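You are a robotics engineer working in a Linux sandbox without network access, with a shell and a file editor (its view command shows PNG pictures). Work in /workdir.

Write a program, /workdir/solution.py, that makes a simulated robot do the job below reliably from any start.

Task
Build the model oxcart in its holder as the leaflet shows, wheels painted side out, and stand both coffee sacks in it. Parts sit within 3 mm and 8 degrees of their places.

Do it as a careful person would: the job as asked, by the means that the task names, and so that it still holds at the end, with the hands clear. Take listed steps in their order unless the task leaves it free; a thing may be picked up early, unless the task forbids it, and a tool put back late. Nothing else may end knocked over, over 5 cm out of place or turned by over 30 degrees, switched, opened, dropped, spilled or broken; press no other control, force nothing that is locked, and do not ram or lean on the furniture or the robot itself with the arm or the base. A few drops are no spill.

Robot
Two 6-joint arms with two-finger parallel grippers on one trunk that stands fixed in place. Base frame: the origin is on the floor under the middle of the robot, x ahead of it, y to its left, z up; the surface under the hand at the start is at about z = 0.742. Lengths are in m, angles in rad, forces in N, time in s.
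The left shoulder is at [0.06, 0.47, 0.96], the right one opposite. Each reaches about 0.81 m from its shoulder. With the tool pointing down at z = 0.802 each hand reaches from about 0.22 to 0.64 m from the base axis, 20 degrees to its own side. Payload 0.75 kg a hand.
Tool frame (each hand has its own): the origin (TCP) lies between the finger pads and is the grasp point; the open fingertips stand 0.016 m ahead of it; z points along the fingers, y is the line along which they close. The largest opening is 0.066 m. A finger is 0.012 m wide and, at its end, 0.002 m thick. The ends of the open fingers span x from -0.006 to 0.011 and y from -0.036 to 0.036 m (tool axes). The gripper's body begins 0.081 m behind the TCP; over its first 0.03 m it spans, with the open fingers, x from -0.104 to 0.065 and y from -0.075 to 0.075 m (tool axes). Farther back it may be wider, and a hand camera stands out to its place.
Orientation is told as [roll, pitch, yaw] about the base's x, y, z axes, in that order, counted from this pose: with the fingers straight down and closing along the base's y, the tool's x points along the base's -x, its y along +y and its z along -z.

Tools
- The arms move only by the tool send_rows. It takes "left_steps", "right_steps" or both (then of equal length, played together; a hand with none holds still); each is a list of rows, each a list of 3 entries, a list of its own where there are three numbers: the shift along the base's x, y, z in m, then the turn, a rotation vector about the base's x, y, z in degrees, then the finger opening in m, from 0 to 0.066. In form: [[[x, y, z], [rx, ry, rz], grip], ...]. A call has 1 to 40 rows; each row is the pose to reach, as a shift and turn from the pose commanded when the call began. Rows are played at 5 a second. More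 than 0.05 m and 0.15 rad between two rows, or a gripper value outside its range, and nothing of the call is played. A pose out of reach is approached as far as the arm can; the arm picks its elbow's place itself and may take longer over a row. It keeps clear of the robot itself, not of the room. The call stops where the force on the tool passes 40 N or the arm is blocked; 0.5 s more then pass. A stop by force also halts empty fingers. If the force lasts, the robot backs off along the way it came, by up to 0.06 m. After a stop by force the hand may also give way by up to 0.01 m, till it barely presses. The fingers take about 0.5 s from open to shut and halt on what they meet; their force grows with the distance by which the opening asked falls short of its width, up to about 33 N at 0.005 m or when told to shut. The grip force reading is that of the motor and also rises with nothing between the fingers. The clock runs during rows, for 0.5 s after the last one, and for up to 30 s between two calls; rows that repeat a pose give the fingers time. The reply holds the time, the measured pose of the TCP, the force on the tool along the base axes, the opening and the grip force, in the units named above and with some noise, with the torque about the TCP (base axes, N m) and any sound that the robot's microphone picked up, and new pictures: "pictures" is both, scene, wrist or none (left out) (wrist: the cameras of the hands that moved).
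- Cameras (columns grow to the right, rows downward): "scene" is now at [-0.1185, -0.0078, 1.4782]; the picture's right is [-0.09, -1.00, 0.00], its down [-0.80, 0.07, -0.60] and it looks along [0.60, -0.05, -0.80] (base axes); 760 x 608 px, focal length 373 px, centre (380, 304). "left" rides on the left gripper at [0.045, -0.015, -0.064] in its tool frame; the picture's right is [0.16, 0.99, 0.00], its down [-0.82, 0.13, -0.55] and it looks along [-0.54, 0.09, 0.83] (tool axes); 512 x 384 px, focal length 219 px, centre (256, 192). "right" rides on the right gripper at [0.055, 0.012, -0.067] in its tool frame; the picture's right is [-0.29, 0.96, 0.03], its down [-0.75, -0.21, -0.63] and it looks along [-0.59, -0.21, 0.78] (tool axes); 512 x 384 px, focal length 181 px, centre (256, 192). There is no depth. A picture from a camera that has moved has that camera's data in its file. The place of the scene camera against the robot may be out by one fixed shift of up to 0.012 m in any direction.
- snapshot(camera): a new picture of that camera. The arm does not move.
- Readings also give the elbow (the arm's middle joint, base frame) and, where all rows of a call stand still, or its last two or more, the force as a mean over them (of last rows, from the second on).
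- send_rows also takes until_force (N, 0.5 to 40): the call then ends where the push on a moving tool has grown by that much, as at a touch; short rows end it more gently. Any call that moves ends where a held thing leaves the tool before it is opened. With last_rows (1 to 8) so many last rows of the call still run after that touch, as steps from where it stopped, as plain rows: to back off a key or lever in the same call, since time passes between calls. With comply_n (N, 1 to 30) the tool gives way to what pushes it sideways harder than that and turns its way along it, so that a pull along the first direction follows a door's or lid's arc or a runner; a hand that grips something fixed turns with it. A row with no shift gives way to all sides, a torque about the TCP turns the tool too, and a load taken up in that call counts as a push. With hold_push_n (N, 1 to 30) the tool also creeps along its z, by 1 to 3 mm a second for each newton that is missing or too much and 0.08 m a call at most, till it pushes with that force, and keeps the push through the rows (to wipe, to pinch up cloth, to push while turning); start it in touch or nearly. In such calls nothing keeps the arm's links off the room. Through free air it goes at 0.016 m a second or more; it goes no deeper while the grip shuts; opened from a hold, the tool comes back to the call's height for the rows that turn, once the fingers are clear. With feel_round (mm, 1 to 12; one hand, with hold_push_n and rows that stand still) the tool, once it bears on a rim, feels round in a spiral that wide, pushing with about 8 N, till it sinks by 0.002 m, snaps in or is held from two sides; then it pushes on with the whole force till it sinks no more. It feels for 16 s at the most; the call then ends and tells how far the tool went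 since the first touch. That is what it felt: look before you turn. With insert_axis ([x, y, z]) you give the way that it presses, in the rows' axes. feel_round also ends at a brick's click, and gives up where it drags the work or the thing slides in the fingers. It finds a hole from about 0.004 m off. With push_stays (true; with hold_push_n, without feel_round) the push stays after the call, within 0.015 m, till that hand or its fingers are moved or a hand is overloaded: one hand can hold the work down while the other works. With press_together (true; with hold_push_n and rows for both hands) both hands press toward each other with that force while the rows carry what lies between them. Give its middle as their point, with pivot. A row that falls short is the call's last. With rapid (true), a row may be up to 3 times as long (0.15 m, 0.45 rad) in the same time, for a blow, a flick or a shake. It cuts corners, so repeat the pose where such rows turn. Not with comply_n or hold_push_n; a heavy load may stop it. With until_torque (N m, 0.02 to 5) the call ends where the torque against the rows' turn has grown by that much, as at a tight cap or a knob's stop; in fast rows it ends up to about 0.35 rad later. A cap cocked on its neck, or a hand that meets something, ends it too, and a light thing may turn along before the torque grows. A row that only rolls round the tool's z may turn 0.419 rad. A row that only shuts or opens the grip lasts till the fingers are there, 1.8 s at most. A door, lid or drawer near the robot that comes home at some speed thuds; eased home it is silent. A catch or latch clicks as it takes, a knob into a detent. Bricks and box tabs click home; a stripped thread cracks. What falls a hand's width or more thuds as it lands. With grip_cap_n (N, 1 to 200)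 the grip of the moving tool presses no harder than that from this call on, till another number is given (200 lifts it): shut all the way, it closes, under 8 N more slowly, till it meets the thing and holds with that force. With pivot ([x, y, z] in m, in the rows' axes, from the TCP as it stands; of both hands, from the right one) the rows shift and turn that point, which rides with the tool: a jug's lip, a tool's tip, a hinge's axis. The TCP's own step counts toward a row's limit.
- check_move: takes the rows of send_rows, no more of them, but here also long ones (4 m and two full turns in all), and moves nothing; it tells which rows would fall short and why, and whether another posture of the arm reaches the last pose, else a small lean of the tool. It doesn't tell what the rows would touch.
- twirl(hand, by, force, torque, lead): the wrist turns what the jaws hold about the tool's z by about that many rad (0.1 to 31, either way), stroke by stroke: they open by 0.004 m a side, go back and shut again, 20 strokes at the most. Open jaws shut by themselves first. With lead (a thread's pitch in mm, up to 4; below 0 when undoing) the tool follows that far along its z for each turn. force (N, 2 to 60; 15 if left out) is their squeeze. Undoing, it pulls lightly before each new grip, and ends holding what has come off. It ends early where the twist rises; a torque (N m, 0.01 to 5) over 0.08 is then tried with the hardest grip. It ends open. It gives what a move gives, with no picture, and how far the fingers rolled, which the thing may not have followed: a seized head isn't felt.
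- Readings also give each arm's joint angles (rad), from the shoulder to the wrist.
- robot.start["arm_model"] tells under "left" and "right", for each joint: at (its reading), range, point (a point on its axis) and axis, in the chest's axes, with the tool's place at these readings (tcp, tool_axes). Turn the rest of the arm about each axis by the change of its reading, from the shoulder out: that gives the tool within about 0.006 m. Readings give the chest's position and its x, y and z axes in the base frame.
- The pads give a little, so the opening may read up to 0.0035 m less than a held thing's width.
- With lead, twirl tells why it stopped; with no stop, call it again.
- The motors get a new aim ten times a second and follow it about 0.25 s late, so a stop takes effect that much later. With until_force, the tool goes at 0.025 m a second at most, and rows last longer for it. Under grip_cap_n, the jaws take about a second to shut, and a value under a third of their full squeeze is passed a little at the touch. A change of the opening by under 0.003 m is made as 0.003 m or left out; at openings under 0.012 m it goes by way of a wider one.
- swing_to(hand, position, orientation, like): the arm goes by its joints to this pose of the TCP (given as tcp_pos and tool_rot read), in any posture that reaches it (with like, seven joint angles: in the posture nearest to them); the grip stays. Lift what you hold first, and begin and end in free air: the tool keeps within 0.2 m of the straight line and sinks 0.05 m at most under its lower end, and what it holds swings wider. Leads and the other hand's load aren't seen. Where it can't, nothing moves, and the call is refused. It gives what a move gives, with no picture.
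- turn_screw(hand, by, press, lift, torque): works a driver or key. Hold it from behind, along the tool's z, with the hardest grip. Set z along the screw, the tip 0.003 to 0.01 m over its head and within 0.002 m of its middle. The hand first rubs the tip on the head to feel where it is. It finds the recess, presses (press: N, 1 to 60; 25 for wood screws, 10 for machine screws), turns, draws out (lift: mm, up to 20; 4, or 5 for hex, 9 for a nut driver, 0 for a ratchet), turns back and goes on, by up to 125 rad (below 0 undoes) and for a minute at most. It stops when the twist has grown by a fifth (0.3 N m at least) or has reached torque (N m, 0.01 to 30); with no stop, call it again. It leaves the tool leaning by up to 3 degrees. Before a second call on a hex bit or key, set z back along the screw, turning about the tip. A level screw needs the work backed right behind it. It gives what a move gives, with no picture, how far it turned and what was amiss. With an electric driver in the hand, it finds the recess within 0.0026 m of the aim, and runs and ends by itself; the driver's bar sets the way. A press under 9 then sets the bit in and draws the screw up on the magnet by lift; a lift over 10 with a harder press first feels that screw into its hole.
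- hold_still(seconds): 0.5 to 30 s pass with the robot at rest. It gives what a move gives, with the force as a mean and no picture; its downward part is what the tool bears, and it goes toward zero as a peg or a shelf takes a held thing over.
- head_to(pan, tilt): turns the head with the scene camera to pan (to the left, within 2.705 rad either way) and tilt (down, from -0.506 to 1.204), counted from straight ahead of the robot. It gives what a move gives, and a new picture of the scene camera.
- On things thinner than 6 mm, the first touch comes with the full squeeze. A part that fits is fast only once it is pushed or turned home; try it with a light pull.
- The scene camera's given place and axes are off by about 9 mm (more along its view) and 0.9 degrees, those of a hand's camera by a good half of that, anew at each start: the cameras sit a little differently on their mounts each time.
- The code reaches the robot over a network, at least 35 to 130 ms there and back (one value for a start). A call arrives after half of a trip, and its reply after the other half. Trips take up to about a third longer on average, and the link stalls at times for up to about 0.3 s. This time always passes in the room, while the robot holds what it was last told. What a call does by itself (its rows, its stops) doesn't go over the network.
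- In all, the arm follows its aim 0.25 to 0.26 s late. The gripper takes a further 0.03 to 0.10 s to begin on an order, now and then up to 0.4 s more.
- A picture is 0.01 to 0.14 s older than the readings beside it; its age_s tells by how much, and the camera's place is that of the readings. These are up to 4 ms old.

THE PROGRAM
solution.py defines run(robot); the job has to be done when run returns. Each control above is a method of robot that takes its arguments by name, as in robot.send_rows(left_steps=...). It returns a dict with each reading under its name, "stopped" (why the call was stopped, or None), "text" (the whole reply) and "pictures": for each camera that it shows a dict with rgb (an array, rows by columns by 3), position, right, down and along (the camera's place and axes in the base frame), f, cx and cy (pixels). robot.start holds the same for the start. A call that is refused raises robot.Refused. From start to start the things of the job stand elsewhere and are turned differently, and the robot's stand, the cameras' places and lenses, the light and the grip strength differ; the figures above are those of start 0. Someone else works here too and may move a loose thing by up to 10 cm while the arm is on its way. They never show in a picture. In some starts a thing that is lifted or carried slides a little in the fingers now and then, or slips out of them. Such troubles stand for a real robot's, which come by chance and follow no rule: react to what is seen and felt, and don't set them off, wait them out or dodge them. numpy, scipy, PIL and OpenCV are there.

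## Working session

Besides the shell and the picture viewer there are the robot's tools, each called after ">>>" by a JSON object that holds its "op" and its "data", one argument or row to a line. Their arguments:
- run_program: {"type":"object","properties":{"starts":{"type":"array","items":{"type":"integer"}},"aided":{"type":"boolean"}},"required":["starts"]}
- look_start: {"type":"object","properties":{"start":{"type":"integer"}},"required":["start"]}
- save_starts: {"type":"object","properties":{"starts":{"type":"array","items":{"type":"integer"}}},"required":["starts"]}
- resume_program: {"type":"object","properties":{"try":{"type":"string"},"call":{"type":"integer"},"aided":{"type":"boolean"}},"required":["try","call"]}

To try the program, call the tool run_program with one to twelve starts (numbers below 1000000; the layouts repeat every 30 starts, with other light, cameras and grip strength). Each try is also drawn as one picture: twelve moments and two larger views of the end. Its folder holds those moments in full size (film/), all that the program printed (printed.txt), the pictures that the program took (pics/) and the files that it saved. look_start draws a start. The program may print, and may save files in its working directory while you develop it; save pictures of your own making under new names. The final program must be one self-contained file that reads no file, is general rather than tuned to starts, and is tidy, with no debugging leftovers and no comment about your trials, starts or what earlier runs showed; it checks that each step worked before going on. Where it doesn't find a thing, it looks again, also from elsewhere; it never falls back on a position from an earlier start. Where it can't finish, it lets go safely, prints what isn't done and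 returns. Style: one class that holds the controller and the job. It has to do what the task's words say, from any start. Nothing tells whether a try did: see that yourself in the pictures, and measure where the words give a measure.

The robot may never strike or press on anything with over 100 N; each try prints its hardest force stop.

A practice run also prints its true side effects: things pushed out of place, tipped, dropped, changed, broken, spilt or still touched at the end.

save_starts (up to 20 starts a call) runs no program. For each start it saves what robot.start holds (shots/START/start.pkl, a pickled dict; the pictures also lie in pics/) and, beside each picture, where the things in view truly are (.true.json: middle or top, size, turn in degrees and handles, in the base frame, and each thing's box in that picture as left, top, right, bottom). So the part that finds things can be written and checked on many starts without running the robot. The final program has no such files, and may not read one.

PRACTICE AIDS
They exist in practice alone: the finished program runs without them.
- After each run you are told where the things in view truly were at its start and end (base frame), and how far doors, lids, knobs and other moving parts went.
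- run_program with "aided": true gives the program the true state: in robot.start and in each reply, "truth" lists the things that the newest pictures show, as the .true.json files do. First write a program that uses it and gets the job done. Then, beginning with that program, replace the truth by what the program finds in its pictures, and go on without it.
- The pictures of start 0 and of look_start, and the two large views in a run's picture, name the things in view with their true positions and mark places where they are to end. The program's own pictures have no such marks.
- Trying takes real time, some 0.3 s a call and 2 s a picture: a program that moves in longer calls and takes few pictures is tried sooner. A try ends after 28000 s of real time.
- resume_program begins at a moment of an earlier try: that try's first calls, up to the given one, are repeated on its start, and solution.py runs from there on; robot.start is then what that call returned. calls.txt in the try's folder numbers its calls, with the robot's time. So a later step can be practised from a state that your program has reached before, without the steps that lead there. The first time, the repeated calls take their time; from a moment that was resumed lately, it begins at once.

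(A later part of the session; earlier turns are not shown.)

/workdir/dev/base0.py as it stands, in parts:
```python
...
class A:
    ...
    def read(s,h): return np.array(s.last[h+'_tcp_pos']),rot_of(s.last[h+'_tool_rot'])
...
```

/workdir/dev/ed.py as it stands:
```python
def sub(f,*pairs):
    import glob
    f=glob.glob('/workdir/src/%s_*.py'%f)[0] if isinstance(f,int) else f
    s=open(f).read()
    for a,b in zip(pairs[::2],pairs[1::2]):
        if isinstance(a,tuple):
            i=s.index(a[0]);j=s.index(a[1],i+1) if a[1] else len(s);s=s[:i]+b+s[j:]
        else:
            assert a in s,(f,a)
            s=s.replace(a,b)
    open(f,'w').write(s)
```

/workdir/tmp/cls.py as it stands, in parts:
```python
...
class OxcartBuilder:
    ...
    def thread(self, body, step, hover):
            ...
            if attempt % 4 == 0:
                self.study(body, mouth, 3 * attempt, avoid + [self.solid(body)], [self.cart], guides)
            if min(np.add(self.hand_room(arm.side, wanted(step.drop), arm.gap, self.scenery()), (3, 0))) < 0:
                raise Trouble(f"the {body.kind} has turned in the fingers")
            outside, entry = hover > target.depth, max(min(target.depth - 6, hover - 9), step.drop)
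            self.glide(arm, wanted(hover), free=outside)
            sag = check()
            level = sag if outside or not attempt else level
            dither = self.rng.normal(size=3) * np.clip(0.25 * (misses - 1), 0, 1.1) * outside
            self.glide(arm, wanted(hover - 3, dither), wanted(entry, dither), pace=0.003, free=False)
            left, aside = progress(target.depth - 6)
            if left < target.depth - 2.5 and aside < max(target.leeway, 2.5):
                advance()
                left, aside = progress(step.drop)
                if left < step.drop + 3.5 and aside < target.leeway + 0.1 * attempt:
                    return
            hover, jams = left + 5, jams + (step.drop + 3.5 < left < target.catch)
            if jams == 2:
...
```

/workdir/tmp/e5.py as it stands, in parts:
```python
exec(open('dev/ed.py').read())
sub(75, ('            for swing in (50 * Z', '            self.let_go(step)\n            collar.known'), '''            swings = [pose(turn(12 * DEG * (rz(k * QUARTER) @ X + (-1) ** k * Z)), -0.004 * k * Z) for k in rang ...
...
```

```bash
cd /workdir && cat src/45_job.py && cat dev/t_res.py && cat dev/load.py && cat dev/debug.py
```

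```text
# ---------------------------------------------------------------- the job's data

# Where each hand looks at first: x and y in mm (no y: along the cart), heading from the arm's own and lean
# of the view in degrees, distance in mm, and wrist roll in degrees.
SURVEY = [(-40, None, 0, 30, 300, 0), (-20, None, 35, 50, 200, -40), (10, None, 60, 60, 220, -120),
          (-30, None, 0, 65, 200, -160), (-120, None, -30, 45, 180, -90), (330, 170, 0, 15, 260, -30),
          (330, 400, 0, 20, 260, 0), (380, 330, 70, 50, 280, 0),
          (590, 400, 0, 20, 260, 0), (620, 170, 0, 15, 260, 30),
          (90, None, -50, 35, 200, 60), (20, None, -45, 65, 220, 130), (0, None, 0, 20, 170, 20)]


# How each thing can lie: its turn, and the angle about the vertical after which it looks the same.
UPRIGHT, ON_SIDE, UPSIDE_DOWN = np.eye(3), rx(QUARTER), rx(np.pi)
LIES = {"block": [(UPRIGHT, 360)], "rack": [(UPRIGHT, 360)], "wheel": [(UPRIGHT, 1), (UPSIDE_DOWN, 1)],
        "collar": [(UPRIGHT, 1), (ON_SIDE, 180)], "pin": [(ON_SIDE, 360)], "post": [(ON_SIDE, 360)],
        "side board": [(ON_SIDE, 360)], "end board": [(ON_SIDE, 360)], "sack": [(UPRIGHT, 1), (ON_SIDE, 360)],
        "yoke": [(UPRIGHT, 180), (ON_SIDE, 360), (UPSIDE_DOWN, 180)]}
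# Into how many equal poses each part can be turned about its own z.
SYMMETRY = {"wheel": 24, "collar": 24, "pin": 24, "sack": 24, "post": 1, "side board": 2, "end board": 2, "yoke": 2}
# The turns about its core by which a part's pose is easily mistaken.
MISTAKES = {"wheel": [rz(k * 5.6 * DEG) for k in (1, 2, 3)], "pin": [UPSIDE_DOWN]}
X, Y, Z = np.eye(3)


def fan(point, closing, toward, widest, width, room=99, cost=0.0):
    """Grips round a point, tilted from one direction; room is how far the fingertips may pass the point."""
    grips = []
    for angle, sign in itertools.product(np.arange(-widest, widest + 1, 11) * DEG, (1, -1)):
        z = turn(closing * angle) @ toward
        axes = np.c_[np.cross(sign * closing, z), sign * closing, z]
        bite = min(4.5, (room - 4.85 * abs(np.sin(angle))) / max(np.cos(angle), 0.1))
        grips.append((point, pose(axes, -axes @ [3.5 * MM, 0, (16.8 - bite) * MM]), width, cost + 0.3 * angle ** 2))
    return grips


def board_grips(half):
    return [*(fan((u * half, 0, 47 - 11 * u * u), Y, -Z, 88, 4.8, cost=abs(u)) for u in (-0.55, 0, 0.55)),
            *(fan((k * (half - 9), 0, 16), Y, -k * X, 44, 4.8, cost=1) for k in (1, -1)),
            *(fan((0, k * 2.4, 28.1), Z, -k * Y, 33, 56.3, 4.6, 2) for k in (1, -1)),
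            *(fan((0, -k * (0.52 * pitch - 2.4), 28.1), rx(k * pitch * DEG) @ Z, rx(k * pitch * DEG) @ Y * -k, 0, 56.3,
                  cost=2 + pitch / 5) for k in (1, -1) for pitch in (6, 11, 17))]


GRIPS = {kind: [np.array(column) for column in zip(*sum(fans, []))] for kind, fans in {
    "wheel": [fan((0, 0, 15), Y, -Z, 55, 25.8, 6.2), fan((44, 0, 3.85), Z, -X, 66, 7.7, cost=2)],
    "collar": [fan((0, 0, 5), Y, -Z, 55, 21.8, 4.3), fan((0, 0, 4.1), Y, -X, 44, 21.8, cost=2),
               fan((5, 0, 4.1), Z, -X, 0, 8.2, cost=4),
               *(fan((3, 0, 4.1), rx(k * skew * DEG) @ Z, -X, 55, width, cost=4 + skew / 10)
                 for skew, width in ((22, 12), (45, 13.5)) for k in (1, -1))],
    "pin": [fan((0, 0, 6), X, -Y, 55, 11.4, 5), fan((0, 0, 8), X, -Z, 22, 11.4),
            fan((0, 0, -2.9), Z, -Y, 55, 33.8, 5, 4),
            *(fan((0, 0, 6), ry(k * skew * DEG) @ X, -Y, 55, width, 5, skew / 8)
              for skew, width in ((15, 14), (30, 15.5), (45, 16.5), (60, 18)) for k in (1, -1))],
    "post": [*(fan((0, 0, z), closing, -Z, widest, 15.8, cost=cost)
               for z, widest, cost in ((42, 88, 0), (14, 110, 0.5)) for closing in (X, Y)),
             *(fan((0, 0, 42), unit(X + k * Y), -Z, 77, 22.3, cost=5) for k in (1, -1)),
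             *(fan((0, 0, 42), rz(skew * DEG) @ Y, rz(skew * DEG) @ ry(66 * DEG) @ -Z, 22, 19.3, cost=8)
               for side in range(0, 360, 90) for skew in (side - 15, side + 15))],
    "side board": board_grips(55.2), "end board": board_grips(33.2),
    "yoke": [*(fan((x, 0, 14), Y, -Z, 66, 15.4, cost=abs(x) / 60) for x in (-57, -27, 27, 57)),
             *(fan((x, 0, 15), rz(k * skew * DEG) @ Y, -Z, 55, width, cost=skew / 6)
               for x in (-30, 30) for skew, width in ((20, 20), (45, 32)) for k in (1, -1)),
             *(fan((x, 0, 14), Y, Z, 44, 15.4, cost=2) for x in (-35, 35)),
             *(fan((x, 0, 15.2), Z, k * Y, 44, 12.5, 6.5, 2) for x in (-35, 35) for k in (1, -1))],
    "sack": [fan((0, 0, 65), Y, -Z, 55, 20), fan((0, 0, 35), Y, -Z, 110, 43.2, cost=1)],
}.items()}


def goal(kind, place, rotation, depth, way=Z, tip=0.0, drops=(0,), guides=(), locks=(), leeway=4.5, swept=()):
    """Where a part belongs on the cart, from which way and over what depth it goes in.

    tip is the z of its leading end, drops are heights from which it may slide home by itself, and leeway is how
    far off it may be let go. guides and locks are the numbers of the earlier goals whose parts it enters or
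    holds fast. From the height catch on it stays in by itself. swept are the bodies that it pushes along on its way.
    """
    return Record(kind=kind, place=np.array(place, float), rotation=rotation, depth=depth, way=way, tip=tip * Z,
                  drops=drops, guides=guides, locks=guides + locks, leeway=leeway, swept=swept,
                  catch=max(depth / 2, drops[-1] + 3))


# How often a part may be gripped anew on its way, and how far the fingers push before a stand follows.
REGRIPS, IDLE_STROKE = 3, 0.009
SLIDES = (0, 12, 24, 34, 42)
LEAFLET = [
    *(goal("wheel", (0, k * 54.6, AXLE_Z), rx(-k * QUARTER), 49.5, k * Y) for k in (1, -1)),
    *(goal("collar", (0, k * 79.1, AXLE_Z), rx(-k * QUARTER), 25.0, k * Y, locks=(n,)) for n, k in enumerate((1, -1))),
    *(goal("pin", (0, k * AXLE_HOLE, -19.9), UPRIGHT, 19.8, tip=-19.8, drops=(4,), locks=(n, n + 2))
      for n, k in enumerate((1, -1))),
    *(goal("post", (*SOCKETS[k], 0), rz(k * QUARTER), 11.8, tip=-11.8) for k in (2, 1, 3, 0)),
    *(goal("side board", (0, k * 38.05, 0), UPRIGHT, 55.6, drops=SLIDES, guides=posts)
      for k, posts in ((1, (6, 8)), (-1, (7, 9)))),
    *(goal("end board", (k * 60.1, 0, 0), rz(QUARTER), 55.6, drops=SLIDES, guides=posts)
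      for k, posts in ((1, (6, 7)), (-1, (8, 9)))),
    goal("yoke", (POLE_HOLE, 0, -20.9), rz(QUARTER), 6.9, leeway=1.0),
    goal("pin", (POLE_HOLE, 0, -5.3), UPRIGHT, 19.8, tip=-19.8, guides=(14,)),
    *(goal("sack", (k * 26, 0, 0), UPRIGHT, 58, drops=(0, 8), leeway=1.4) for k in (1, -1)),
]
def test(b):
    global LIMIT,UNTIL
    LIMIT,UNTIL=14,7000
    resume(b,'035_start250',743)
    b.berth=BERTH
    b.build();b.finish()
# offline: a builder restored from a survey
exec(open('/workdir/dev/lib.py').read())
exec(compile(''.join(open(f).read() for f in sorted(glob.glob('/workdir/src/[5-8]*.py'))),'/workdir/tmp/cls.py','exec'))
open('/workdir/tmp/cls.py','w').write(''.join(open(f).read() for f in sorted(glob.glob('/workdir/src/[5-8]*.py'))))
cv2.setNumThreads(1);np.set_printoptions(precision=2,legacy='1.25')
NAMES={'painted wheel':'wheel','axle collar':'collar','grooved post':'post','linchpin':'pin','ox yoke':'yoke','little coffee sack':'sack','post block':'block'}
def surveys():
    out={}
    for f in sorted(glob.glob('/workdir/runs/*/survey.pkl')): out[int(f.split('start')[1].split('/')[0])]=f
    return dict(sorted(out.items()))
def load(f,cls=None):
    if isinstance(f,int): f=surveys()[f]
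    d=pickle.load(open(f,'rb'));b=(cls or OxcartBuilder)(Record(start=d['start']))
    b.cart=b.add_body('cart',np.eye(4));b.adopt(d['tuning']);b.leaflet=b.add_body('leaflet',d['leaflet']);T={}
    for i,v in enumerate(d['views']):
        v.stray={s:np.zeros(6) for s in MOUNT}
        b.register(v)
        for t in getattr(v,'truth',None) or d['start'].get('truth') or []: T[t['name'],tuple(t['centre'])]=t
    b.truth=list(T.values());return b,d['views']
def truth_of(b,kind,frame):
    c=apply(frame,SHAPES[kind].middle*b.mm);ts=[t for t in b.truth if NAMES.get(t['name'],t['name'])==kind]
    if not ts: return np.full(3,999.),0
    t=min(ts,key=lambda t:norm(c-t['centre']));return (c-t['centre'])*1000,wrap(bearing(frame[:,0])-t['yaw']*DEG)/DEG
def draw(b,v,bodies=None,k=2,crop=None):
    im=cv2.resize(v.rgb[...,::-1],None,fx=k,fy=k,interpolation=cv2.INTER_CUBIC)
    for body in bodies or [x for x in b.bodies if x.known]:
        e=visible_edges(v,body.shape,inverse(v.eye)@b.solid(body)[1],b.sight(v,body).screens)
        for p in e.pixel: cv2.circle(im,tuple(np.rint((p+.5)*k-.5).astype(int)),0,(0,255,0),-1)
    return im
def stocked_load(n,cls=None):
    b,views=load(n,cls)
    for k,p in pickle.load(open(f'/workdir/tmp/stock{n}.pkl','rb'))[2:]: setattr(b,k,b.add_body(k,p))
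    b.outline_table()
    if os.path.exists(f'/workdir/tmp/leaf{n}.pkl'): b.leaflet.pose,b.leaflet.size=pickle.load(open(f'/workdir/tmp/leaf{n}.pkl','rb'))
    return b,views
def closeup(b,v,bodies,size=400,half=None,plain=False):
    c=apply(inverse(v.eye),np.mean([apply(b.solid(x)[1],x.shape.middle) for x in bodies],axis=0));p=project(v,c)
    h=(half or bodies[0].shape.radius*1.3)*MM*v.f/c[2];k=size/(2*h);M=np.array([[k,0,-k*(p[0]-h)],[0,k,-k*(p[1]-h)]])
    im=cv2.warpAffine(v.rgb[...,::-1],M,(size,size),flags=cv2.INTER_CUBIC)
    for body in [] if plain else bodies:
        e=visible_edges(v,body.shape,inverse(v.eye)@b.solid(body)[1],b.sight(v,body).screens)
        for q in e.pixel: cv2.circle(im,tuple(np.rint(M@np.r_[q,1]).astype(int)),1,(0,255,0),-1)
    return im
class Un(pickle.Unpickler):
    def persistent_load(s,k): return SHAPES[k]
def records(f):
    with open(f,'rb') as h:
        while True:
            try: yield Un(h).load()
            except EOFError: return
def revive(st,cls=None):
    b=object.__new__(cls or OxcartBuilder);vars(b).update(st)
    vars(b).setdefault("berth",15)
    if not hasattr(b,'latest'): b.latest={s:Record(camera=s,f=200.,centre=np.array([256,192.]),stray={k:np.zeros(6) for k in MOUNT}) for s in SIDES}
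    for v in b.latest.values():
        if not hasattr(v,'rgb'): v.rgb=np.zeros((384,512,3),np.uint8)
    for x in b.bodies:
        vars(x).setdefault('origin',None);vars(x).setdefault('stand',x.stocked);vars(x).setdefault('mishaps',[]);vars(x).setdefault('setbacks',0);vars(x).setdefault('pressed',False)
    for x in b.bodies:
        for k in ('home','entered'):
            g=getattr(x,k)
            if g: setattr(x,k,[t for t in LEAFLET if t.kind==g.kind and np.allclose(t.place,g.place,atol=3)][0])
    return b
def rundir(r): return r if r.startswith('/') or r.startswith('tmp') else '/workdir/runs/'+r.replace('_','_start')
def ckpt(r,call,cls=None):
    return revive([st for n,st in records(rundir(r)+'/ckpt.pkl') if n<=call][-1],cls)
def layout(n,cls=None):
    fs=sorted(f for f in glob.glob('/workdir/runs/*/stock.pkl') if int(f.split('start')[1].split('/')[0])%30==n and f>'/workdir/runs/019' and '019_start16' not in f)
    if fs: return revive(next(records(fs[-1]))[0],cls)
    b=stocked_load(n,cls)[0];del b.latest
    for x in b.bodies: x.stocked={'post':b.block,'side board':b.rack,'end board':b.rack}.get(x.kind)
    return revive(vars(b),cls)
def fatten(b,r,views):
    for v in views:
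        v.rgb=np.ascontiguousarray(cv2.imread(rundir(r)+'/v/%d.png'%v.call));v.cache={};b.register(v)
    return views
def looked(r,call,cls=None):
    for n,st,body,views,doubt,guides in records(rundir(r)+'/looks.pkl'):
        if n>=call: break
    b=revive(st,cls);return b,body,fatten(b,r,views),doubt,guides
def topview(b,k=0.9,extra=()):
    im=np.full((int(700*k),int(1000*k),3),255,np.uint8)
    P=lambda p:np.int32(np.c_[(0.5-p[:,1])*1e3*k,(0.8-p[:,0])*1e3*k])
    for sh,m in sorted(b.scenery(),key=lambda s:s[0] is SHAPES['cart']):
        for pts,paint in sh.solids:
            h=cv2.convexHull(P(apply(m,pts)));c=COLOURS[paint][::-1]
            cv2.polylines(im,[h],True,c,1) if sh.radius>85 else cv2.fillPoly(im,[h],c)
    for sh,m in extra:
        for pts,paint in sh.solids: cv2.polylines(im,[cv2.convexHull(P(apply(m,pts)))],True,(0,200,0),1)
    for s in SHOULDERS.values(): cv2.circle(im,tuple(P(s[None])[0]),int(600*k),(200,200,200),1)
    return im
def show_looks(r,calls,half=None,size=380,cols=4,last=2,refit=True,plain=False):
    ims=[]
    for c in calls:
        b,body,views,doubt,guides=looked(r,c)
        if refit:
            try: b.look(body,views,doubt,guides)
            except Trouble: pass
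        for v in views[-last:]:
            c0=apply(inverse(v.eye),b.middle(body));p=project(v,c0);h=(half or body.shape.radius*1.5)*MM*v.f/max(c0[2],.03);k=size/(2*h);M=np.array([[k,0,-k*(p[0]-h)],[0,k,-k*(p[1]-h)]])
            im=cv2.warpAffine(v.rgb[...,::-1],M,(size,size),flags=cv2.INTER_CUBIC);im=np.uint8(255*(im/255)**.7)
            for x,col in [] if plain else [(body,(0,255,0)),(b.cart,(255,255,0))]+[(g,(255,0,255)) for g in guides]:
                for q in visible_edges(v,x.shape,inverse(v.eye)@b.solid(x)[1],b.sight(v,x).screens).pixel: cv2.circle(im,tuple(np.rint(M@np.r_[q,1]).astype(int)),1,col,-1)
            cv2.putText(im,f'{v.call}{v.camera[0]}',(3,14),0,.5,(255,255,255));ims.append(im)
    ims+=[0*ims[0]]*(-len(ims)%cols);cv2.imwrite('/workdir/tmp/m.png',np.vstack([np.hstack(ims[i:i+cols]) for i in range(0,len(ims),cols)]))
def views_from(b,r,lo,hi):
    import json
    d=rundir(r)+'/';out=[]
    fs=sorted((int(os.path.basename(f).split('_')[0]),f) for f in glob.glob(d+'pics/*.png'))[3:]
    calls=[int(l.split()[0]) for l in open(d+'calls.txt') if 'snapshot' in l]
    for c,(n,f) in zip(calls,fs):
        cam=f.split('_')[-1][:-4]
        if lo<=c<=hi and cam!='scene':
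            j=json.load(open(f[:-3]+'json'));st=b.stated_eye(j)
            read={s:b.parking(a) for s,a in b.arms.items()};read[cam]=joints_for(cam,st@inverse(b.arms[cam].mount),strict=False)
            v=Record(camera=cam,rgb=np.ascontiguousarray(cv2.imread(f)[...,::-1]),f=j['f'],centre=np.float32([j['cx'],j['cy']])-.5,stated=st,cache={},stray={k:np.zeros(6) for k in MOUNT},read=read,gap={s:WIDE for s in SIDES},call=c)
            b.register(v);out.append(v)
    return out
def rebuilt(r,stock=True):
    f=f'/workdir/tmp/rebuilt_{r}.pkl'
    if os.path.exists(f): return revive(next(records(f)))
    b=OxcartBuilder(Record(start=pickle.load(open('/workdir/shots/%s/start.pkl'%r.split('_')[1],'rb'))))
    import json
    fs=sorted((int(os.path.basename(p).split('_')[0]),p) for p in glob.glob(rundir(r)+'/pics/*.png'))[3:]
    for a in b.arms.values(): a.read=b.parking(a)
    vs=views_from(b,r,0,120);j=json.load(open(fs[0][1][:-3]+'json'))
    sc=Record(**{**vars(vs[0]),'camera':'scene','rgb':np.ascontiguousarray(cv2.imread(fs[0][1])[...,::-1]),'f':j['f'],'centre':np.float32([j['cx'],j['cy']])-.5,'stated':b.stated_eye(j),'cache':{}});b.register(sc)
    for k in (0,2): vs[k].gap={s:0.025 for s in SIDES}
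    it=iter([sc]+vs[:4]);rest=vs[4:];n=max(i for i,v in enumerate(rest[:26]) if v.camera=='right' and all(w.camera=='right' for w in rest[[u.camera for u in rest].index('right'):i]))+1
    b.snap=lambda c:next(it);b.set_grip=lambda *a:None;b.tour=lambda:iter(rest[:n])
    views=b.calibrate();print('scale',b.tuning[0],[round(v.score,2) for v in views])
    if stock: b.take_stock(views)
    del b.snap,b.set_grip,b.tour
    class Pk(pickle.Pickler):
        def persistent_id(s,o):
            if isinstance(o,Record):
                for k,v in SHAPES.items():
                    if v is o: return k
    b.latest={v.camera:v for v in views[1:]}
    Pk(open(f,'wb')).dump({k:v for k,v in vars(b).items() if k not in('robot','seen','tried','rated')});return b


# ======================= development harness
import pickle, time, os, sys, traceback
cv2.setNumThreads(1)
try:
    import ctypes, glob as _g
    for _f in _g.glob(os.path.dirname(np.__file__)+'/../*.libs/*openblas*'):
        _l=ctypes.CDLL(_f)
        for _n in ('scipy_openblas_set_num_threads64_','scipy_openblas_set_num_threads','openblas_set_num_threads64_','openblas_set_num_threads'):
            if hasattr(_l,_n): getattr(_l,_n)(1)
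except Exception: pass
np.set_printoptions(precision=2, suppress=True, linewidth=220, legacy='1.25')
class Counted:
    def __init__(s, robot): s.r=robot; s.start=robot.start; s.Refused=robot.Refused; s.n=0; s.clock=0; s.wait=0; s.truth={}
    def __getattr__(s, k):
        def f(**a):
            t=time.time(); s.n+=1; r=getattr(s.r,k)(**a); s.wait+=time.time()-t; s.clock=r.get('clock',s.clock); s.last=r
            if r.get('truth'): s.truth=r['truth']
            if r.get('stopped') or 'heard' in r.get('text',''): LOG('!!',k,r.get('stopped'),[l for l in r['text'].split('\n') if 'heard' in l or 'stopped' in l])
            return r
        return f
def LOG(*a):
    with open('log.txt','a') as f: print(f'[{ROBOT.n} {ROBOT.clock:.0f}s]',*[round(float(x),2) if isinstance(x,(float,np.floating)) else x for x in a],file=f)
def strip(v): return Record(**{**{k:x for k,x in vars(v).items() if k not in('clear','robot')},'cache':{}})
class Pk(pickle.Pickler):
    def persistent_id(s,o):
        if isinstance(o,Record):
            for k,v in SHAPES.items():
                if v is o: return k
class Un(pickle.Unpickler):
    def persistent_load(s,k): return SHAPES[k]
def state(s): return {**{k:v for k,v in vars(s).items() if k not in('robot','seen','tried','rated')},'latest':{k:thin(v) for k,v in s.latest.items()}}
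def thin(v): return Record(**{k:x for k,x in vars(v).items() if k not in('rgb','robot','cache')})
def show(c): return '>'.join(f"{s.action.__name__[0]}{s.arm.side[0].upper()}{np.arccos(-s.tool[2,2])/DEG*np.sign(s.tool[2,0]+1e-3):.0f}"+(f"d{s.drop}" if getattr(s,'drop',0) else '')+(f"!{x:.0f}" if (x:=s.cost+strain(joints_for(s.arm.side,s.tool)))>2.5 else '') for s in c)
def r1(x): return np.round(x,1).tolist()
class Dev(OxcartBuilder):
    def learn_from(s, view, doubt):
        d=super().learn_from(view,doubt)
        return d
    def follow(s, arm, path, *a, **k):
        q0=s.joints(arm);super().follow(arm,path,*a,**k);T=links(arm.side,path[-1])[2]
        with open('moves.txt','a') as f: print(ROBOT.n,arm.side[0],arm.held.kind[:3] if arm.held else '-',*a,'go',r1((T-links(arm.side,q0)[2])[:3,3]*1e3),'err',r1((s.tool(arm)-T)[:3,3]*1e3),'q',r1((s.joints(arm)-path[-1])*1e3),'lag',r1((arm.aim-arm.read)*1e3),''.join(map(str,arm.way*1)), file=f)
    def snap(s, camera):
        v=super().snap(camera); v.truth=ROBOT.last.get('truth'); v.call=ROBOT.n; os.makedirs('v',exist_ok=True); cv2.imwrite('v/%d.png'%v.call,v.rgb); return v
    def look(s, body, views, doubt, guides=()):
        with open('looks.pkl','ab') as f: Pk(f).dump((ROBOT.n,state(s),body,[thin(v) for v in views],doubt,guides))
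        p=body.pose; w=s.where(body)
        try: return super().look(body,views,doubt,guides)
        finally:
            r=s.seen;k=[1e3]*3+[1/DEG]*3
            LOG('  look',body.kind[:4],'%.2f/%.2f'%(r.score,r.backing),' '.join('%s%s%d:%.1f'%(x.view.camera[0],x.body.kind[0].upper(),x.count,x.score) for x in r.sights[-6:]),'d',r1(twist_between(p,body.pose)*k),'w',r1((s.where(body)-w)[:3,3]*1e3))
    def offset(s, body, target):
        o=super().offset(body,target)
        if sys._getframe(1).f_code.co_name!='look': LOG('  offset',r1(o))
        return o
    def set_grip(s, arm, opening):
        super().set_grip(arm,opening)
        if opening==0: LOG('  gap',arm.gap*1e3,'of',getattr(arm,'width',0)*1e3)
    def plan(s, body, target, aside=False):
        with open('ckpt.pkl','ab') as f: Pk(f).dump((ROBOT.n,state(s)))
        c=super().plan(body,target,aside);LOG('PLAN',([i for i,g in enumerate(LEAFLET) if g is target]+[-1])[0],body.kind,'aside'*aside,show(c),r1(s.where(body)[:3,3]*1e3));return c
    def plan_drag(s, body, strokes):
        c=super().plan_drag(body,strokes);LOG('DRAG',body.kind,show([c]),r1(body.pose[:3,3]*1e3),r1(c.stroke*1e3));print('(drag)',end='');return c
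    def plan_sweep(s, body, strokes):
        c=super().plan_sweep(body,strokes);LOG('DRAG sweep',body.kind,r1(body.pose[:3,3]*1e3),r1(-c.target.way*c.target.depth));print('(sweep)',end='');return c
    def press_home(s, body, step):
        LOG('PLAN press',body.kind,show([step]));print('(press)',end='');return super().press_home(body,step)
    def sag(s, target, views):
        x=super().sag(target,views)
        if x: LOG('  sag',x)
        return x
    def has_risen(s, *a):
        n=ROBOT.n;x=super().has_risen(*a);LOG('TROUBLE risen' if x else '  risen',np.array(s.tried),ROBOT.n-n);s.tried=[];return x
    def seek(s, body):
        try: return super().seek(body)
        finally: LOG('SEEK',body.kind,body.known,body.pose is None or (r1(body.pose[:3,3]*1e3),r1(body.pose[:3,2])),[(round(float(r.score),2),r.count) for r in getattr(s,'tried',[]) if hasattr(r,'score')])
    def recover(s, step):
        LOG('TROUBLE',s.trouble);del s.trouble; s.troubles=getattr(s,'troubles',0)+1
        if s.troubles>LIMIT: raise SystemError('too many troubles')
        return super().recover(step)
    def bring(s, body, target, aside=False):
        t=getattr(s,'troubles',0);ok=super().bring(body,target,aside);t=getattr(s,'troubles',0)-t
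        LOG('DONE' if ok else 'FAILED',body.kind);print(body.kind[:2]+'~'*aside+'*'*t+('' if ok else ' FAILED'),end=' ')
        if ROBOT.clock>UNTIL: raise SystemError('time')
        return ok
    def put_away(s, body):
        LOG('AWAY',body.kind);print('(away)',end='');return super().put_away(body)
    def review(s, bodies):
        with open('ckpt.pkl','ab') as f: Pk(f).dump((ROBOT.n,state(s)))
        LOG('REVIEW');return super().review(bodies)
    def take_stock(s, views):
        super().take_stock(views);LOG('stock',r1(s.tuning*1e3),[x.kind for x in s.bodies if not x.known])
        with open('stock.pkl','wb') as f: Pk(f).dump((state(s),[thin(v) for v in views]))
LIMIT,UNTIL=12,1e9
def resume(b,run,call):
    with open(f'/workdir/runs/{run}/ckpt.pkl','rb') as f:
        while True:
            n,st=Un(f).load()
            if n==call: break
    vars(b).update(st);b.troubles=0;ROBOT.n=call;b.note(ROBOT.start)
    for v in b.latest.values(): v.rgb=np.zeros((384,512,3),np.uint8)
    for x in b.bodies:
        for k in ('home','entered'):
            g=getattr(x,k)
            if g: setattr(x,k,[t for t in LEAFLET if t.kind==g.kind and np.allclose(t.place,g.place,atol=3)][0])
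def run(robot):
    global ROBOT
    ROBOT=Counted(robot); t=time.time(); b=Dev(ROBOT) if robot.start.get('clock',0)<1 else object.__new__(Dev); b.robot=ROBOT
    try: test(b)
    except Exception: LOG(traceback.format_exc()); print(traceback.format_exc()[-300:] if not isinstance(sys.exc_info()[1],SystemError) else sys.exc_info()[1])
    print(f'calls {ROBOT.n} clock {ROBOT.clock:.0f} real {time.time()-t:.0f} wait {ROBOT.wait:.0f} cpu {time.process_time():.0f}')
```

```bash
cd /workdir && python - <<'E'
exec(open('dev/ed.py').read())
sub(75,"""            dither = self.rng.normal(size=3) * np.clip(0.25 * (misses - 1), 0, 1.1) * outside
""","""            spiral = rz(2.4 * misses + body.setbacks) @ X + self.rng.normal(0, 0.5) * Z
            dither = spiral * np.clip(0.5 * (misses - 1), 0, 2) * outside
""")
E
cat src/50_class.py; ls runs | tail -20; sed -n 455,470p runs/041_start271/calls.txt | cut -c1-200; cat runs/041_start271/printed.txt
```

```text
# ---------------------------------------------------------------- the controller and the job

# The tuning's entries: the model's size, the cart's place and yaw, the cameras' mounts and the joints' offsets.
SCALE, CART = 0, slice(1, 5)
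MOUNT = {"scene": slice(5, 11), "left": slice(11, 17), "right": slice(17, 23)}
OFFSETS = {"left": slice(23, 29), "right": slice(29, 35)}
FIRST_DOUBT = np.r_[50, 20, 20, 8, 50, 6, 6, 12, 12, 12, 12, [0] * 12, [20, 6, 6, 40, 15, 40] * 2] * 1e-3
# How far each joint strays from its offset from one posture to the next.
STRAY = np.array([1.2, 1.0, 1.0, 3.0, 3.0, 3.0]) * 1e-3
# How far a body may be from where it is thought to be, in mm and degrees; in the tool's axes if it is held.
FIXED, SEATED = (0.01,) * 6, (0.8, 0.8, 0.3, 1.2, 1.2, 3)
IN_BLOCK, LYING, ASKEW = (1.5, 1.5, 1, 0.7, 0.7, 1), (3, 3, 1, 0.7, 0.7, 5), (5, 5, 5, 10, 10, 10)
JUST_TAKEN, HELD, LET_GO = (2, 1, 2, 3, 6, 3), (0.8, 0.5, 0.8, 1.5, 3, 1.5), (1.5, 1.5, 2, 3, 3, 4)
# The share of a body's outline that must be found for it to count as seen.
SHOWS = 0.45
# The share of its edges that stand out at all, where many run between faces of one colour.
PLAIN_EDGES = {"post": 0.72}
# The gap in mm that a watching hand keeps, and the miss in m beyond which a move counts as held back.
BERTH, FAR_OFF = 15, 0.009


class Trouble(Exception):
    """A step went wrong; it may be tried again."""


class OxcartBuilder:
    """Keeps a model of the table up to date from the pictures, plans in it, and checks each step by sight."""

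    def __init__(self, robot):
        self.robot = robot
        self.rng = np.random.default_rng(1)
        self.arms = {side: Record(side=side, grip=WIDE, held=None, width=0.0, stray=np.zeros(6), way=np.zeros(6, int),
                                  bias=np.zeros((2, 6))) for side in SIDES}
        self.tuning = np.zeros(35)
        self.tuning[SCALE] = 1
        self.table, self.berth = 0.742, BERTH
        self.bodies, self.latest = [], {}
        self.add_body("base plate", np.eye(4), 1)
        self.note(robot.start)
        for arm in self.arms.values():
            arm.aim = arm.read + lead(arm.read).mean(axis=0)
            arm.mount = inverse(links(arm.side, arm.read)[2]) @ self.stated_eye(robot.start["pictures"][arm.side])

    def order(self, control, **arguments):
        """Calls one of the robot's controls and notes the readings in its reply."""
        try:
            return self.note(control(**arguments))
        except self.robot.Refused as refusal:
            raise Trouble(str(refusal)) from refusal

    # ------------------------------------------------------------ what is where

    def note(self, reply):
        for side, arm in self.arms.items():
            if side + "_finger_gap" in reply:
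                coarse = np.delete(reply[side + "_joint angles"], 2) * READING_SIGNS[side]
                fine = joints_for(side, pose(links(side, coarse)[2][:3, :3], reply[side + "_tcp_pos"]))
                arm.read = fine if np.abs(fine - coarse).max() < 0.004 else coarse
                arm.gap = reply[side + "_finger_gap"]
        return reply

    @property
    def mm(self):
        """One millimetre of the models, in metres."""
        return self.tuning[SCALE] * MM

    def joints(self, arm):
        return arm.read + self.tuning[OFFSETS[arm.side]] + arm.stray

    def tool(self, arm):
        return links(arm.side, self.joints(arm))[2]

    def where(self, body):
        return self.tool(body.holder) @ body.pose if body.holder else body.pose

    def solid(self, body, frame=None):
        return body.shape, scaled(self.where(body) if frame is None else frame, body.size or self.tuning[SCALE])

    def robot_solids(self, side):
        return arm_solids(side, self.joints(self.arms[side]), self.arms[side].gap)

    def scenery(self, *without):
        return [self.solid(body) for body in self.bodies
                if body.known and not body.holder and not any(body is other for other in without)]

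    def obstacles(self, arm):
        """All that the arm keeps clear of, a missing body's last place included."""
        return [self.solid(body) for body in self.bodies
                if body.pose is not None and body.holder is not arm] + self.robot_solids(OTHER[arm.side])

    def carried(self, stand):
        return [body for body in self.bodies if body.stocked is stand]

    def loose_parts(self):
        return [body for body in self.bodies
                if body.kind in GRIPS and body.known and not (body.entered or body.stocked or body.holder)]

    def middle(self, body):
        return apply(self.solid(body)[1], body.shape.middle)

    def room(self, movers, obstacles, far=20.0):
        """The least gap in mm from the movers to the obstacles and the table."""
        lowest = min(apply(matrix, shape.corners)[:, 2].min() for shape, matrix in movers)
        return clearance(movers, obstacles, min(far, (lowest - self.table) / MM))

    def overhang(self, points):
        """How far points lie beyond the part of the table that is sure to be there."""
        return (points[..., :2] @ self.tabletop[:, :2].T + self.tabletop[:, 2]).max(axis=-1)

    def arm_room(self, arm, joints, obstacles, far=20.0):
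        movers = arm_solids(arm.side, joints, arm.gap)[:4]
        if arm.held:
            movers.append(self.solid(arm.held, links(arm.side, joints)[2] @ arm.held.pose))
        return self.room(movers, obstacles, far)

    def add_body(self, kind, frame=None, size=None):
        body = Record(kind=kind, shape=SHAPES[kind], pose=frame, holder=None, known=frame is not None,
                      size=size, home=None, entered=None, stand=None, stocked=None, origin=None,
                      signs=0, setbacks=0, mishaps=[], pressed=False)
        self.bodies.append(body)
        return body

    # ------------------------------------------------------------ moving

    def play(self, arm, aims):
        """Sends joint aims as rows."""
        steps = [arm.aim]
        for joints in aims:
            twist = twist_between(links(arm.side, steps[-1])[2], links(arm.side, joints)[2])
            count = 2 + int(max(norm(twist[:3]) / 0.045, norm(twist[3:]) / 0.14))
            steps += list(np.linspace(steps[-1], joints, count)[1:])
        for first in range(1, len(steps), 40):
            part, start = steps[first:first + 40], links(arm.side, arm.aim)[2]
            twists = [twist_between(start, links(arm.side, joints)[2]) for joints in part]
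            rows = [[twist[:3].tolist(), (twist[3:] / DEG).tolist(), float(arm.grip)] for twist in twists]
            reply = self.order(self.robot.send_rows, **{arm.side + "_steps": rows})
            arm.aim = part[-1]
            if reply["stopped"] or np.abs(arm.aim - arm.read).max() > 0.12:
                self.reset_aims()
                raise Trouble(reply["stopped"] or "the arm is held back")

    def follow(self, arm, path, pace=0.03, free=True):
        """Moves along true joint angles, leading each joint by what its friction holds back.

        pace is the tool's way per row. In free air the lag that is left corrects the next move; a large one
        means that the arm was held back, perhaps to keep clear of the other, and that its aim has changed.
        """
        path = np.array([self.joints(arm), *path])
        path = np.vstack([path[:1]] + [np.linspace(a, b, 2 + int(np.abs(b - a).max() / 0.1))[1:]
                                       for a, b in zip(path, path[1:])])
        tools = [links(arm.side, joints)[2] for joints in path]
        twists = np.array([twist_between(a, b) for a, b in zip(tools, tools[1:])])
        effort = np.r_[0, np.cumsum(np.max([norm(twists[:, :3]) / pace, norm(twists[:, 3:]) / 0.115,
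                                            np.abs(np.diff(path, axis=0)).max(axis=1) / 0.16], axis=0) + 1e-6)]
        count = int(effort[-1] + 1.5 * np.sqrt(min(effort[-1], 5))) + 1
        speed = np.minimum(np.minimum(np.arange(count) + 1, count - np.arange(count)), 4)
        wanted = np.array([np.interp(np.cumsum(speed) / speed.sum() * effort[-1], effort, joint) for joint in path.T]).T
        aims, reached, moved = [arm.aim], arm.read.copy(), np.zeros(6, bool)
        for joints in wanted - (path[0] - arm.read):
            moving = np.abs(joints - reached) > np.where(moved & ((joints > reached) == arm.way), 0, 6e-4)
            arm.way = np.where(moving, joints > reached, arm.way)
            aims.append(np.where(moving, joints + np.choose(arm.way, lead(joints) + arm.bias), aims[-1]))
            reached, moved = np.where(moving, joints, reached), moved | moving
        self.play(arm, aims[1:] + aims[-1:])
        if free and norm((self.tool(arm) - tools[-1])[:3, 3]) > FAR_OFF:
            self.berth = min(self.berth + 10, 3 * BERTH)
            self.reset_aims()
        elif free:
            miss = (reached - arm.read) * moved
            arm.bias = np.clip(arm.bias + miss * np.where(arm.way == [[0], [1]], 0.35, 0.15), -0.012, 0.012)

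    def glide(self, arm, *tools, pace=0.012, free=True):
        """Moves the tool in straight lines."""
        frames = [self.tool(arm)]
        for tool in tools:
            start = frames[-1]
            twist = twist_between(start, tool)
            frames += [nudged(start, twist * u) for u in np.linspace(0, 1, 2 + int(norm(twist[:3]) / 0.01))[1:]]
        path = joints_for(arm.side, np.array(frames), strict=False)
        if norm((links(arm.side, path[-1])[2] - frames[-1])[:3, 3]) > 0.01 or np.abs(np.diff(path, axis=0)).max() > 1:
            raise Trouble("out of reach")
        self.follow(arm, path[1:], pace, free)

    def relax(self, arm):
        """Takes back what the arm presses with."""
        self.play(arm, [arm.read + (lead(arm.read) + arm.bias).mean(axis=0)])

    def reach(self, arm, tool, tolerance=1.2):
        """Glides to a pose, and again until the readings are within so many mm of it or something holds it back."""
        bias = arm.bias
        for attempt in range(5):
            self.glide(arm, tool, pace=0.008)
            miss = norm((self.tool(arm) - tool) @ [*FINGER_TIPS, 1])
            if miss < tolerance * (1 + attempt / 5) * MM:
                return
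            if attempt and miss > FAR_OFF:
                raise Trouble("the arm is held back")
        arm.bias = bias
        self.relax(arm)

    def route(self, arm, goal):
        """Joint angles along a clear way to the goal that keeps a load over the table, grown from both ends."""
        start, obstacles = self.joints(arm), self.obstacles(arm)
        ends = [(joints, self.arm_room(arm, joints, obstacles)) for joints in (start, goal)]
        lever = np.array([650, 650, 450, 200, 220, 110])

        def overhang(joints):
            return self.overhang(apply(links(arm.side, joints)[2], FINGER_TIPS)) if arm.held else 0

        def is_clear(a, b, care=1.0):
            allowed = max(0, overhang(start), overhang(goal)) + 0.01 + (1 - care) ** 2
            if max(map(overhang, np.linspace(a, b, 12))) > allowed:
                return False
            for joints in self.rng.permutation(np.linspace(a, b, 3 + int(norm((b - a) * lever) / 18))):
                margin = min(18 * care, *(min(0.6 * care * room, room - 1) + 0.08 * care * norm((joints - end) * lever)
                                          for end, room in ends))
                if self.arm_room(arm, joints, obstacles, margin + 1) < margin:
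                    return False
            return True

        if is_clear(start, goal):
            return [goal]
        trees = [[start]], [[goal]]
        for attempt in range(600):
            grown, other, care = trees[attempt % 2], trees[1 - attempt % 2], 1 - attempt / 900
            path = grown[0] if attempt < 6 else grown[int(len(grown) * self.rng.uniform() ** 2)]
            tool = links(arm.side, path[-1])[2]
            way = (0.045 * (1 + attempt // 2) * UP if attempt < 6
                   else 0.025 * (self.rng.normal(size=3) + UP - tool[:3, 2]))
            joints = joints_for(arm.side, shift(way) @ tool)
            if not np.abs(joints - path[-1]).max() < 1.2 or attempt > 12 and self.rng.uniform() < 0.4:
                joints = path[-1] + self.rng.uniform(size=6) * self.rng.uniform() * (self.parking(arm) - path[-1])
            if is_clear(path[-1], joints, care):
                grown.append(path + [joints])
                for far in other[:1] + other[1:][-3:]:
                    if is_clear(joints, far[-1], care):
                        whole = grown[-1] + far[::-1]
                        return (whole[::-1] if attempt % 2 else whole)[1:]
        return None

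    def travel(self, arm, *goals):
        """Goes to the first of the goals to which there is a way, if need be by way of the parking place."""
        for goal in (*goals, None, *goals):
            route = self.route(arm, self.parking(arm) if goal is None else goal)
            if route:
                fading = np.exp(-norm(route[-1] - self.joints(arm)))
                arm.stray, arm.bias = arm.stray * fading, arm.bias * fading
                self.follow(arm, route)
                if goal is not None:
                    return
        raise Trouble("no clear way")

    def set_grip(self, arm, opening):
        arm.grip = min(opening, WIDE)
        self.play(arm, [arm.aim] * 3)

    @staticmethod
    def parking(arm):
        return np.array([0.0, -0.45, 1.9, 0, 1.4, 0]) + 0.15 * np.sign(SHOULDERS[arm.side][1]) * np.eye(6)[0]

    def park(self, arm):
        if np.abs(self.joints(arm) - self.parking(arm))[:3].max() > 0.1:
            self.travel(arm, self.parking(arm))

    def make_way(self, arm):
        """Parks the other arm, and this one before it if it bars the way."""
        try:
            self.park(self.arms[OTHER[arm.side]])
        except Trouble:
            self.park(arm)
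            self.park(self.arms[OTHER[arm.side]])

    def reset_aims(self):
        """Makes the robot's commanded poses the ones that the rows are counted from."""
        for side, arm in self.arms.items():
            arm.aim = arm.read + lead(arm.read).mean(axis=0)
            tool = links(side, arm.aim)[2]
            r = tool[:3, :3] @ ry(np.pi)
            angles = [np.arctan2(r[2, 1], r[2, 2]), -np.arcsin(r[2, 0]), np.arctan2(r[1, 0], r[0, 0])]
            posture = np.insert(arm.aim * READING_SIGNS[side], 2, 0)
            self.order(self.robot.swing_to, hand=side, position=tool[:3, 3].tolist(),
                       orientation=list(map(float, angles)), like=posture.tolist())
035_start244
035_start246
035_start250
035_start254
035_start261
035_start264
036_start261
037_start254
038_start250
039_start250
040_start250
041_start271
041_start272
041_start275
041_start288
041_start292
041_start293
041_start295
041_start296
043_start271
455 951.9 s snapshot
456 960.7 s send_rows
457 962.5 s send_rows
458 969.7 s send_rows
459 969.9 s snapshot
460 972.5 s send_rows
461 972.6 s snapshot
462 978.3 s send_rows
463 978.5 s snapshot
464 986.0 s send_rows
465 990.9 s send_rows
466 991.0 s snapshot
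467 996.4 s send_rows
468 996.5 s snapshot
469 1001.1 s send_rows
470 1001.3 s snapshot
Setback: the pin isn't in its place.
A wheel seems to stand a little off its place.
Setback: no way to bring the collar.
Setback: no way to bring the collar.
Setback: no way to bring the collar.
A wheel seems to stand a little off its place.
Setback: no way to bring the collar.
Setback: no way to bring the collar.
Setback: no way to bring the collar.
A wheel seems to stand a little off its place.
Setback: no way to bring the collar.
Setback: no way to bring the collar.
Setback: no way to bring the collar.
A wheel seems to stand a little off its place.
Setback: no way to bring the collar.
Setback: no way to bring the collar.
Setback: no way to bring the collar.
A wheel seems to stand a little off its place.
Setback: no way to bring the collar.
Setback: no way to bring the collar.
Setback: no way to bring the collar.
A wheel seems to stand a little off its place.
Setback: no way to bring the collar.
Setback: no way to bring the collar.
Setback: no way to bring the collar.
A wheel seems to stand a little off its place.
Setback: no way to bring the collar.
Setback: no way to bring the collar.
Setback: no way to bring the collar.
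A wheel seems to stand a little off its place.
Setback: no way to bring the collar.
Setback: no way to bring the collar.
Setback: no way to bring the collar.
A wheel seems to stand a little off its place.
Not done: collar, pin, pin, post, post, post, post, side board, side board, end board, end board, yoke, pin, sack, sack.
```

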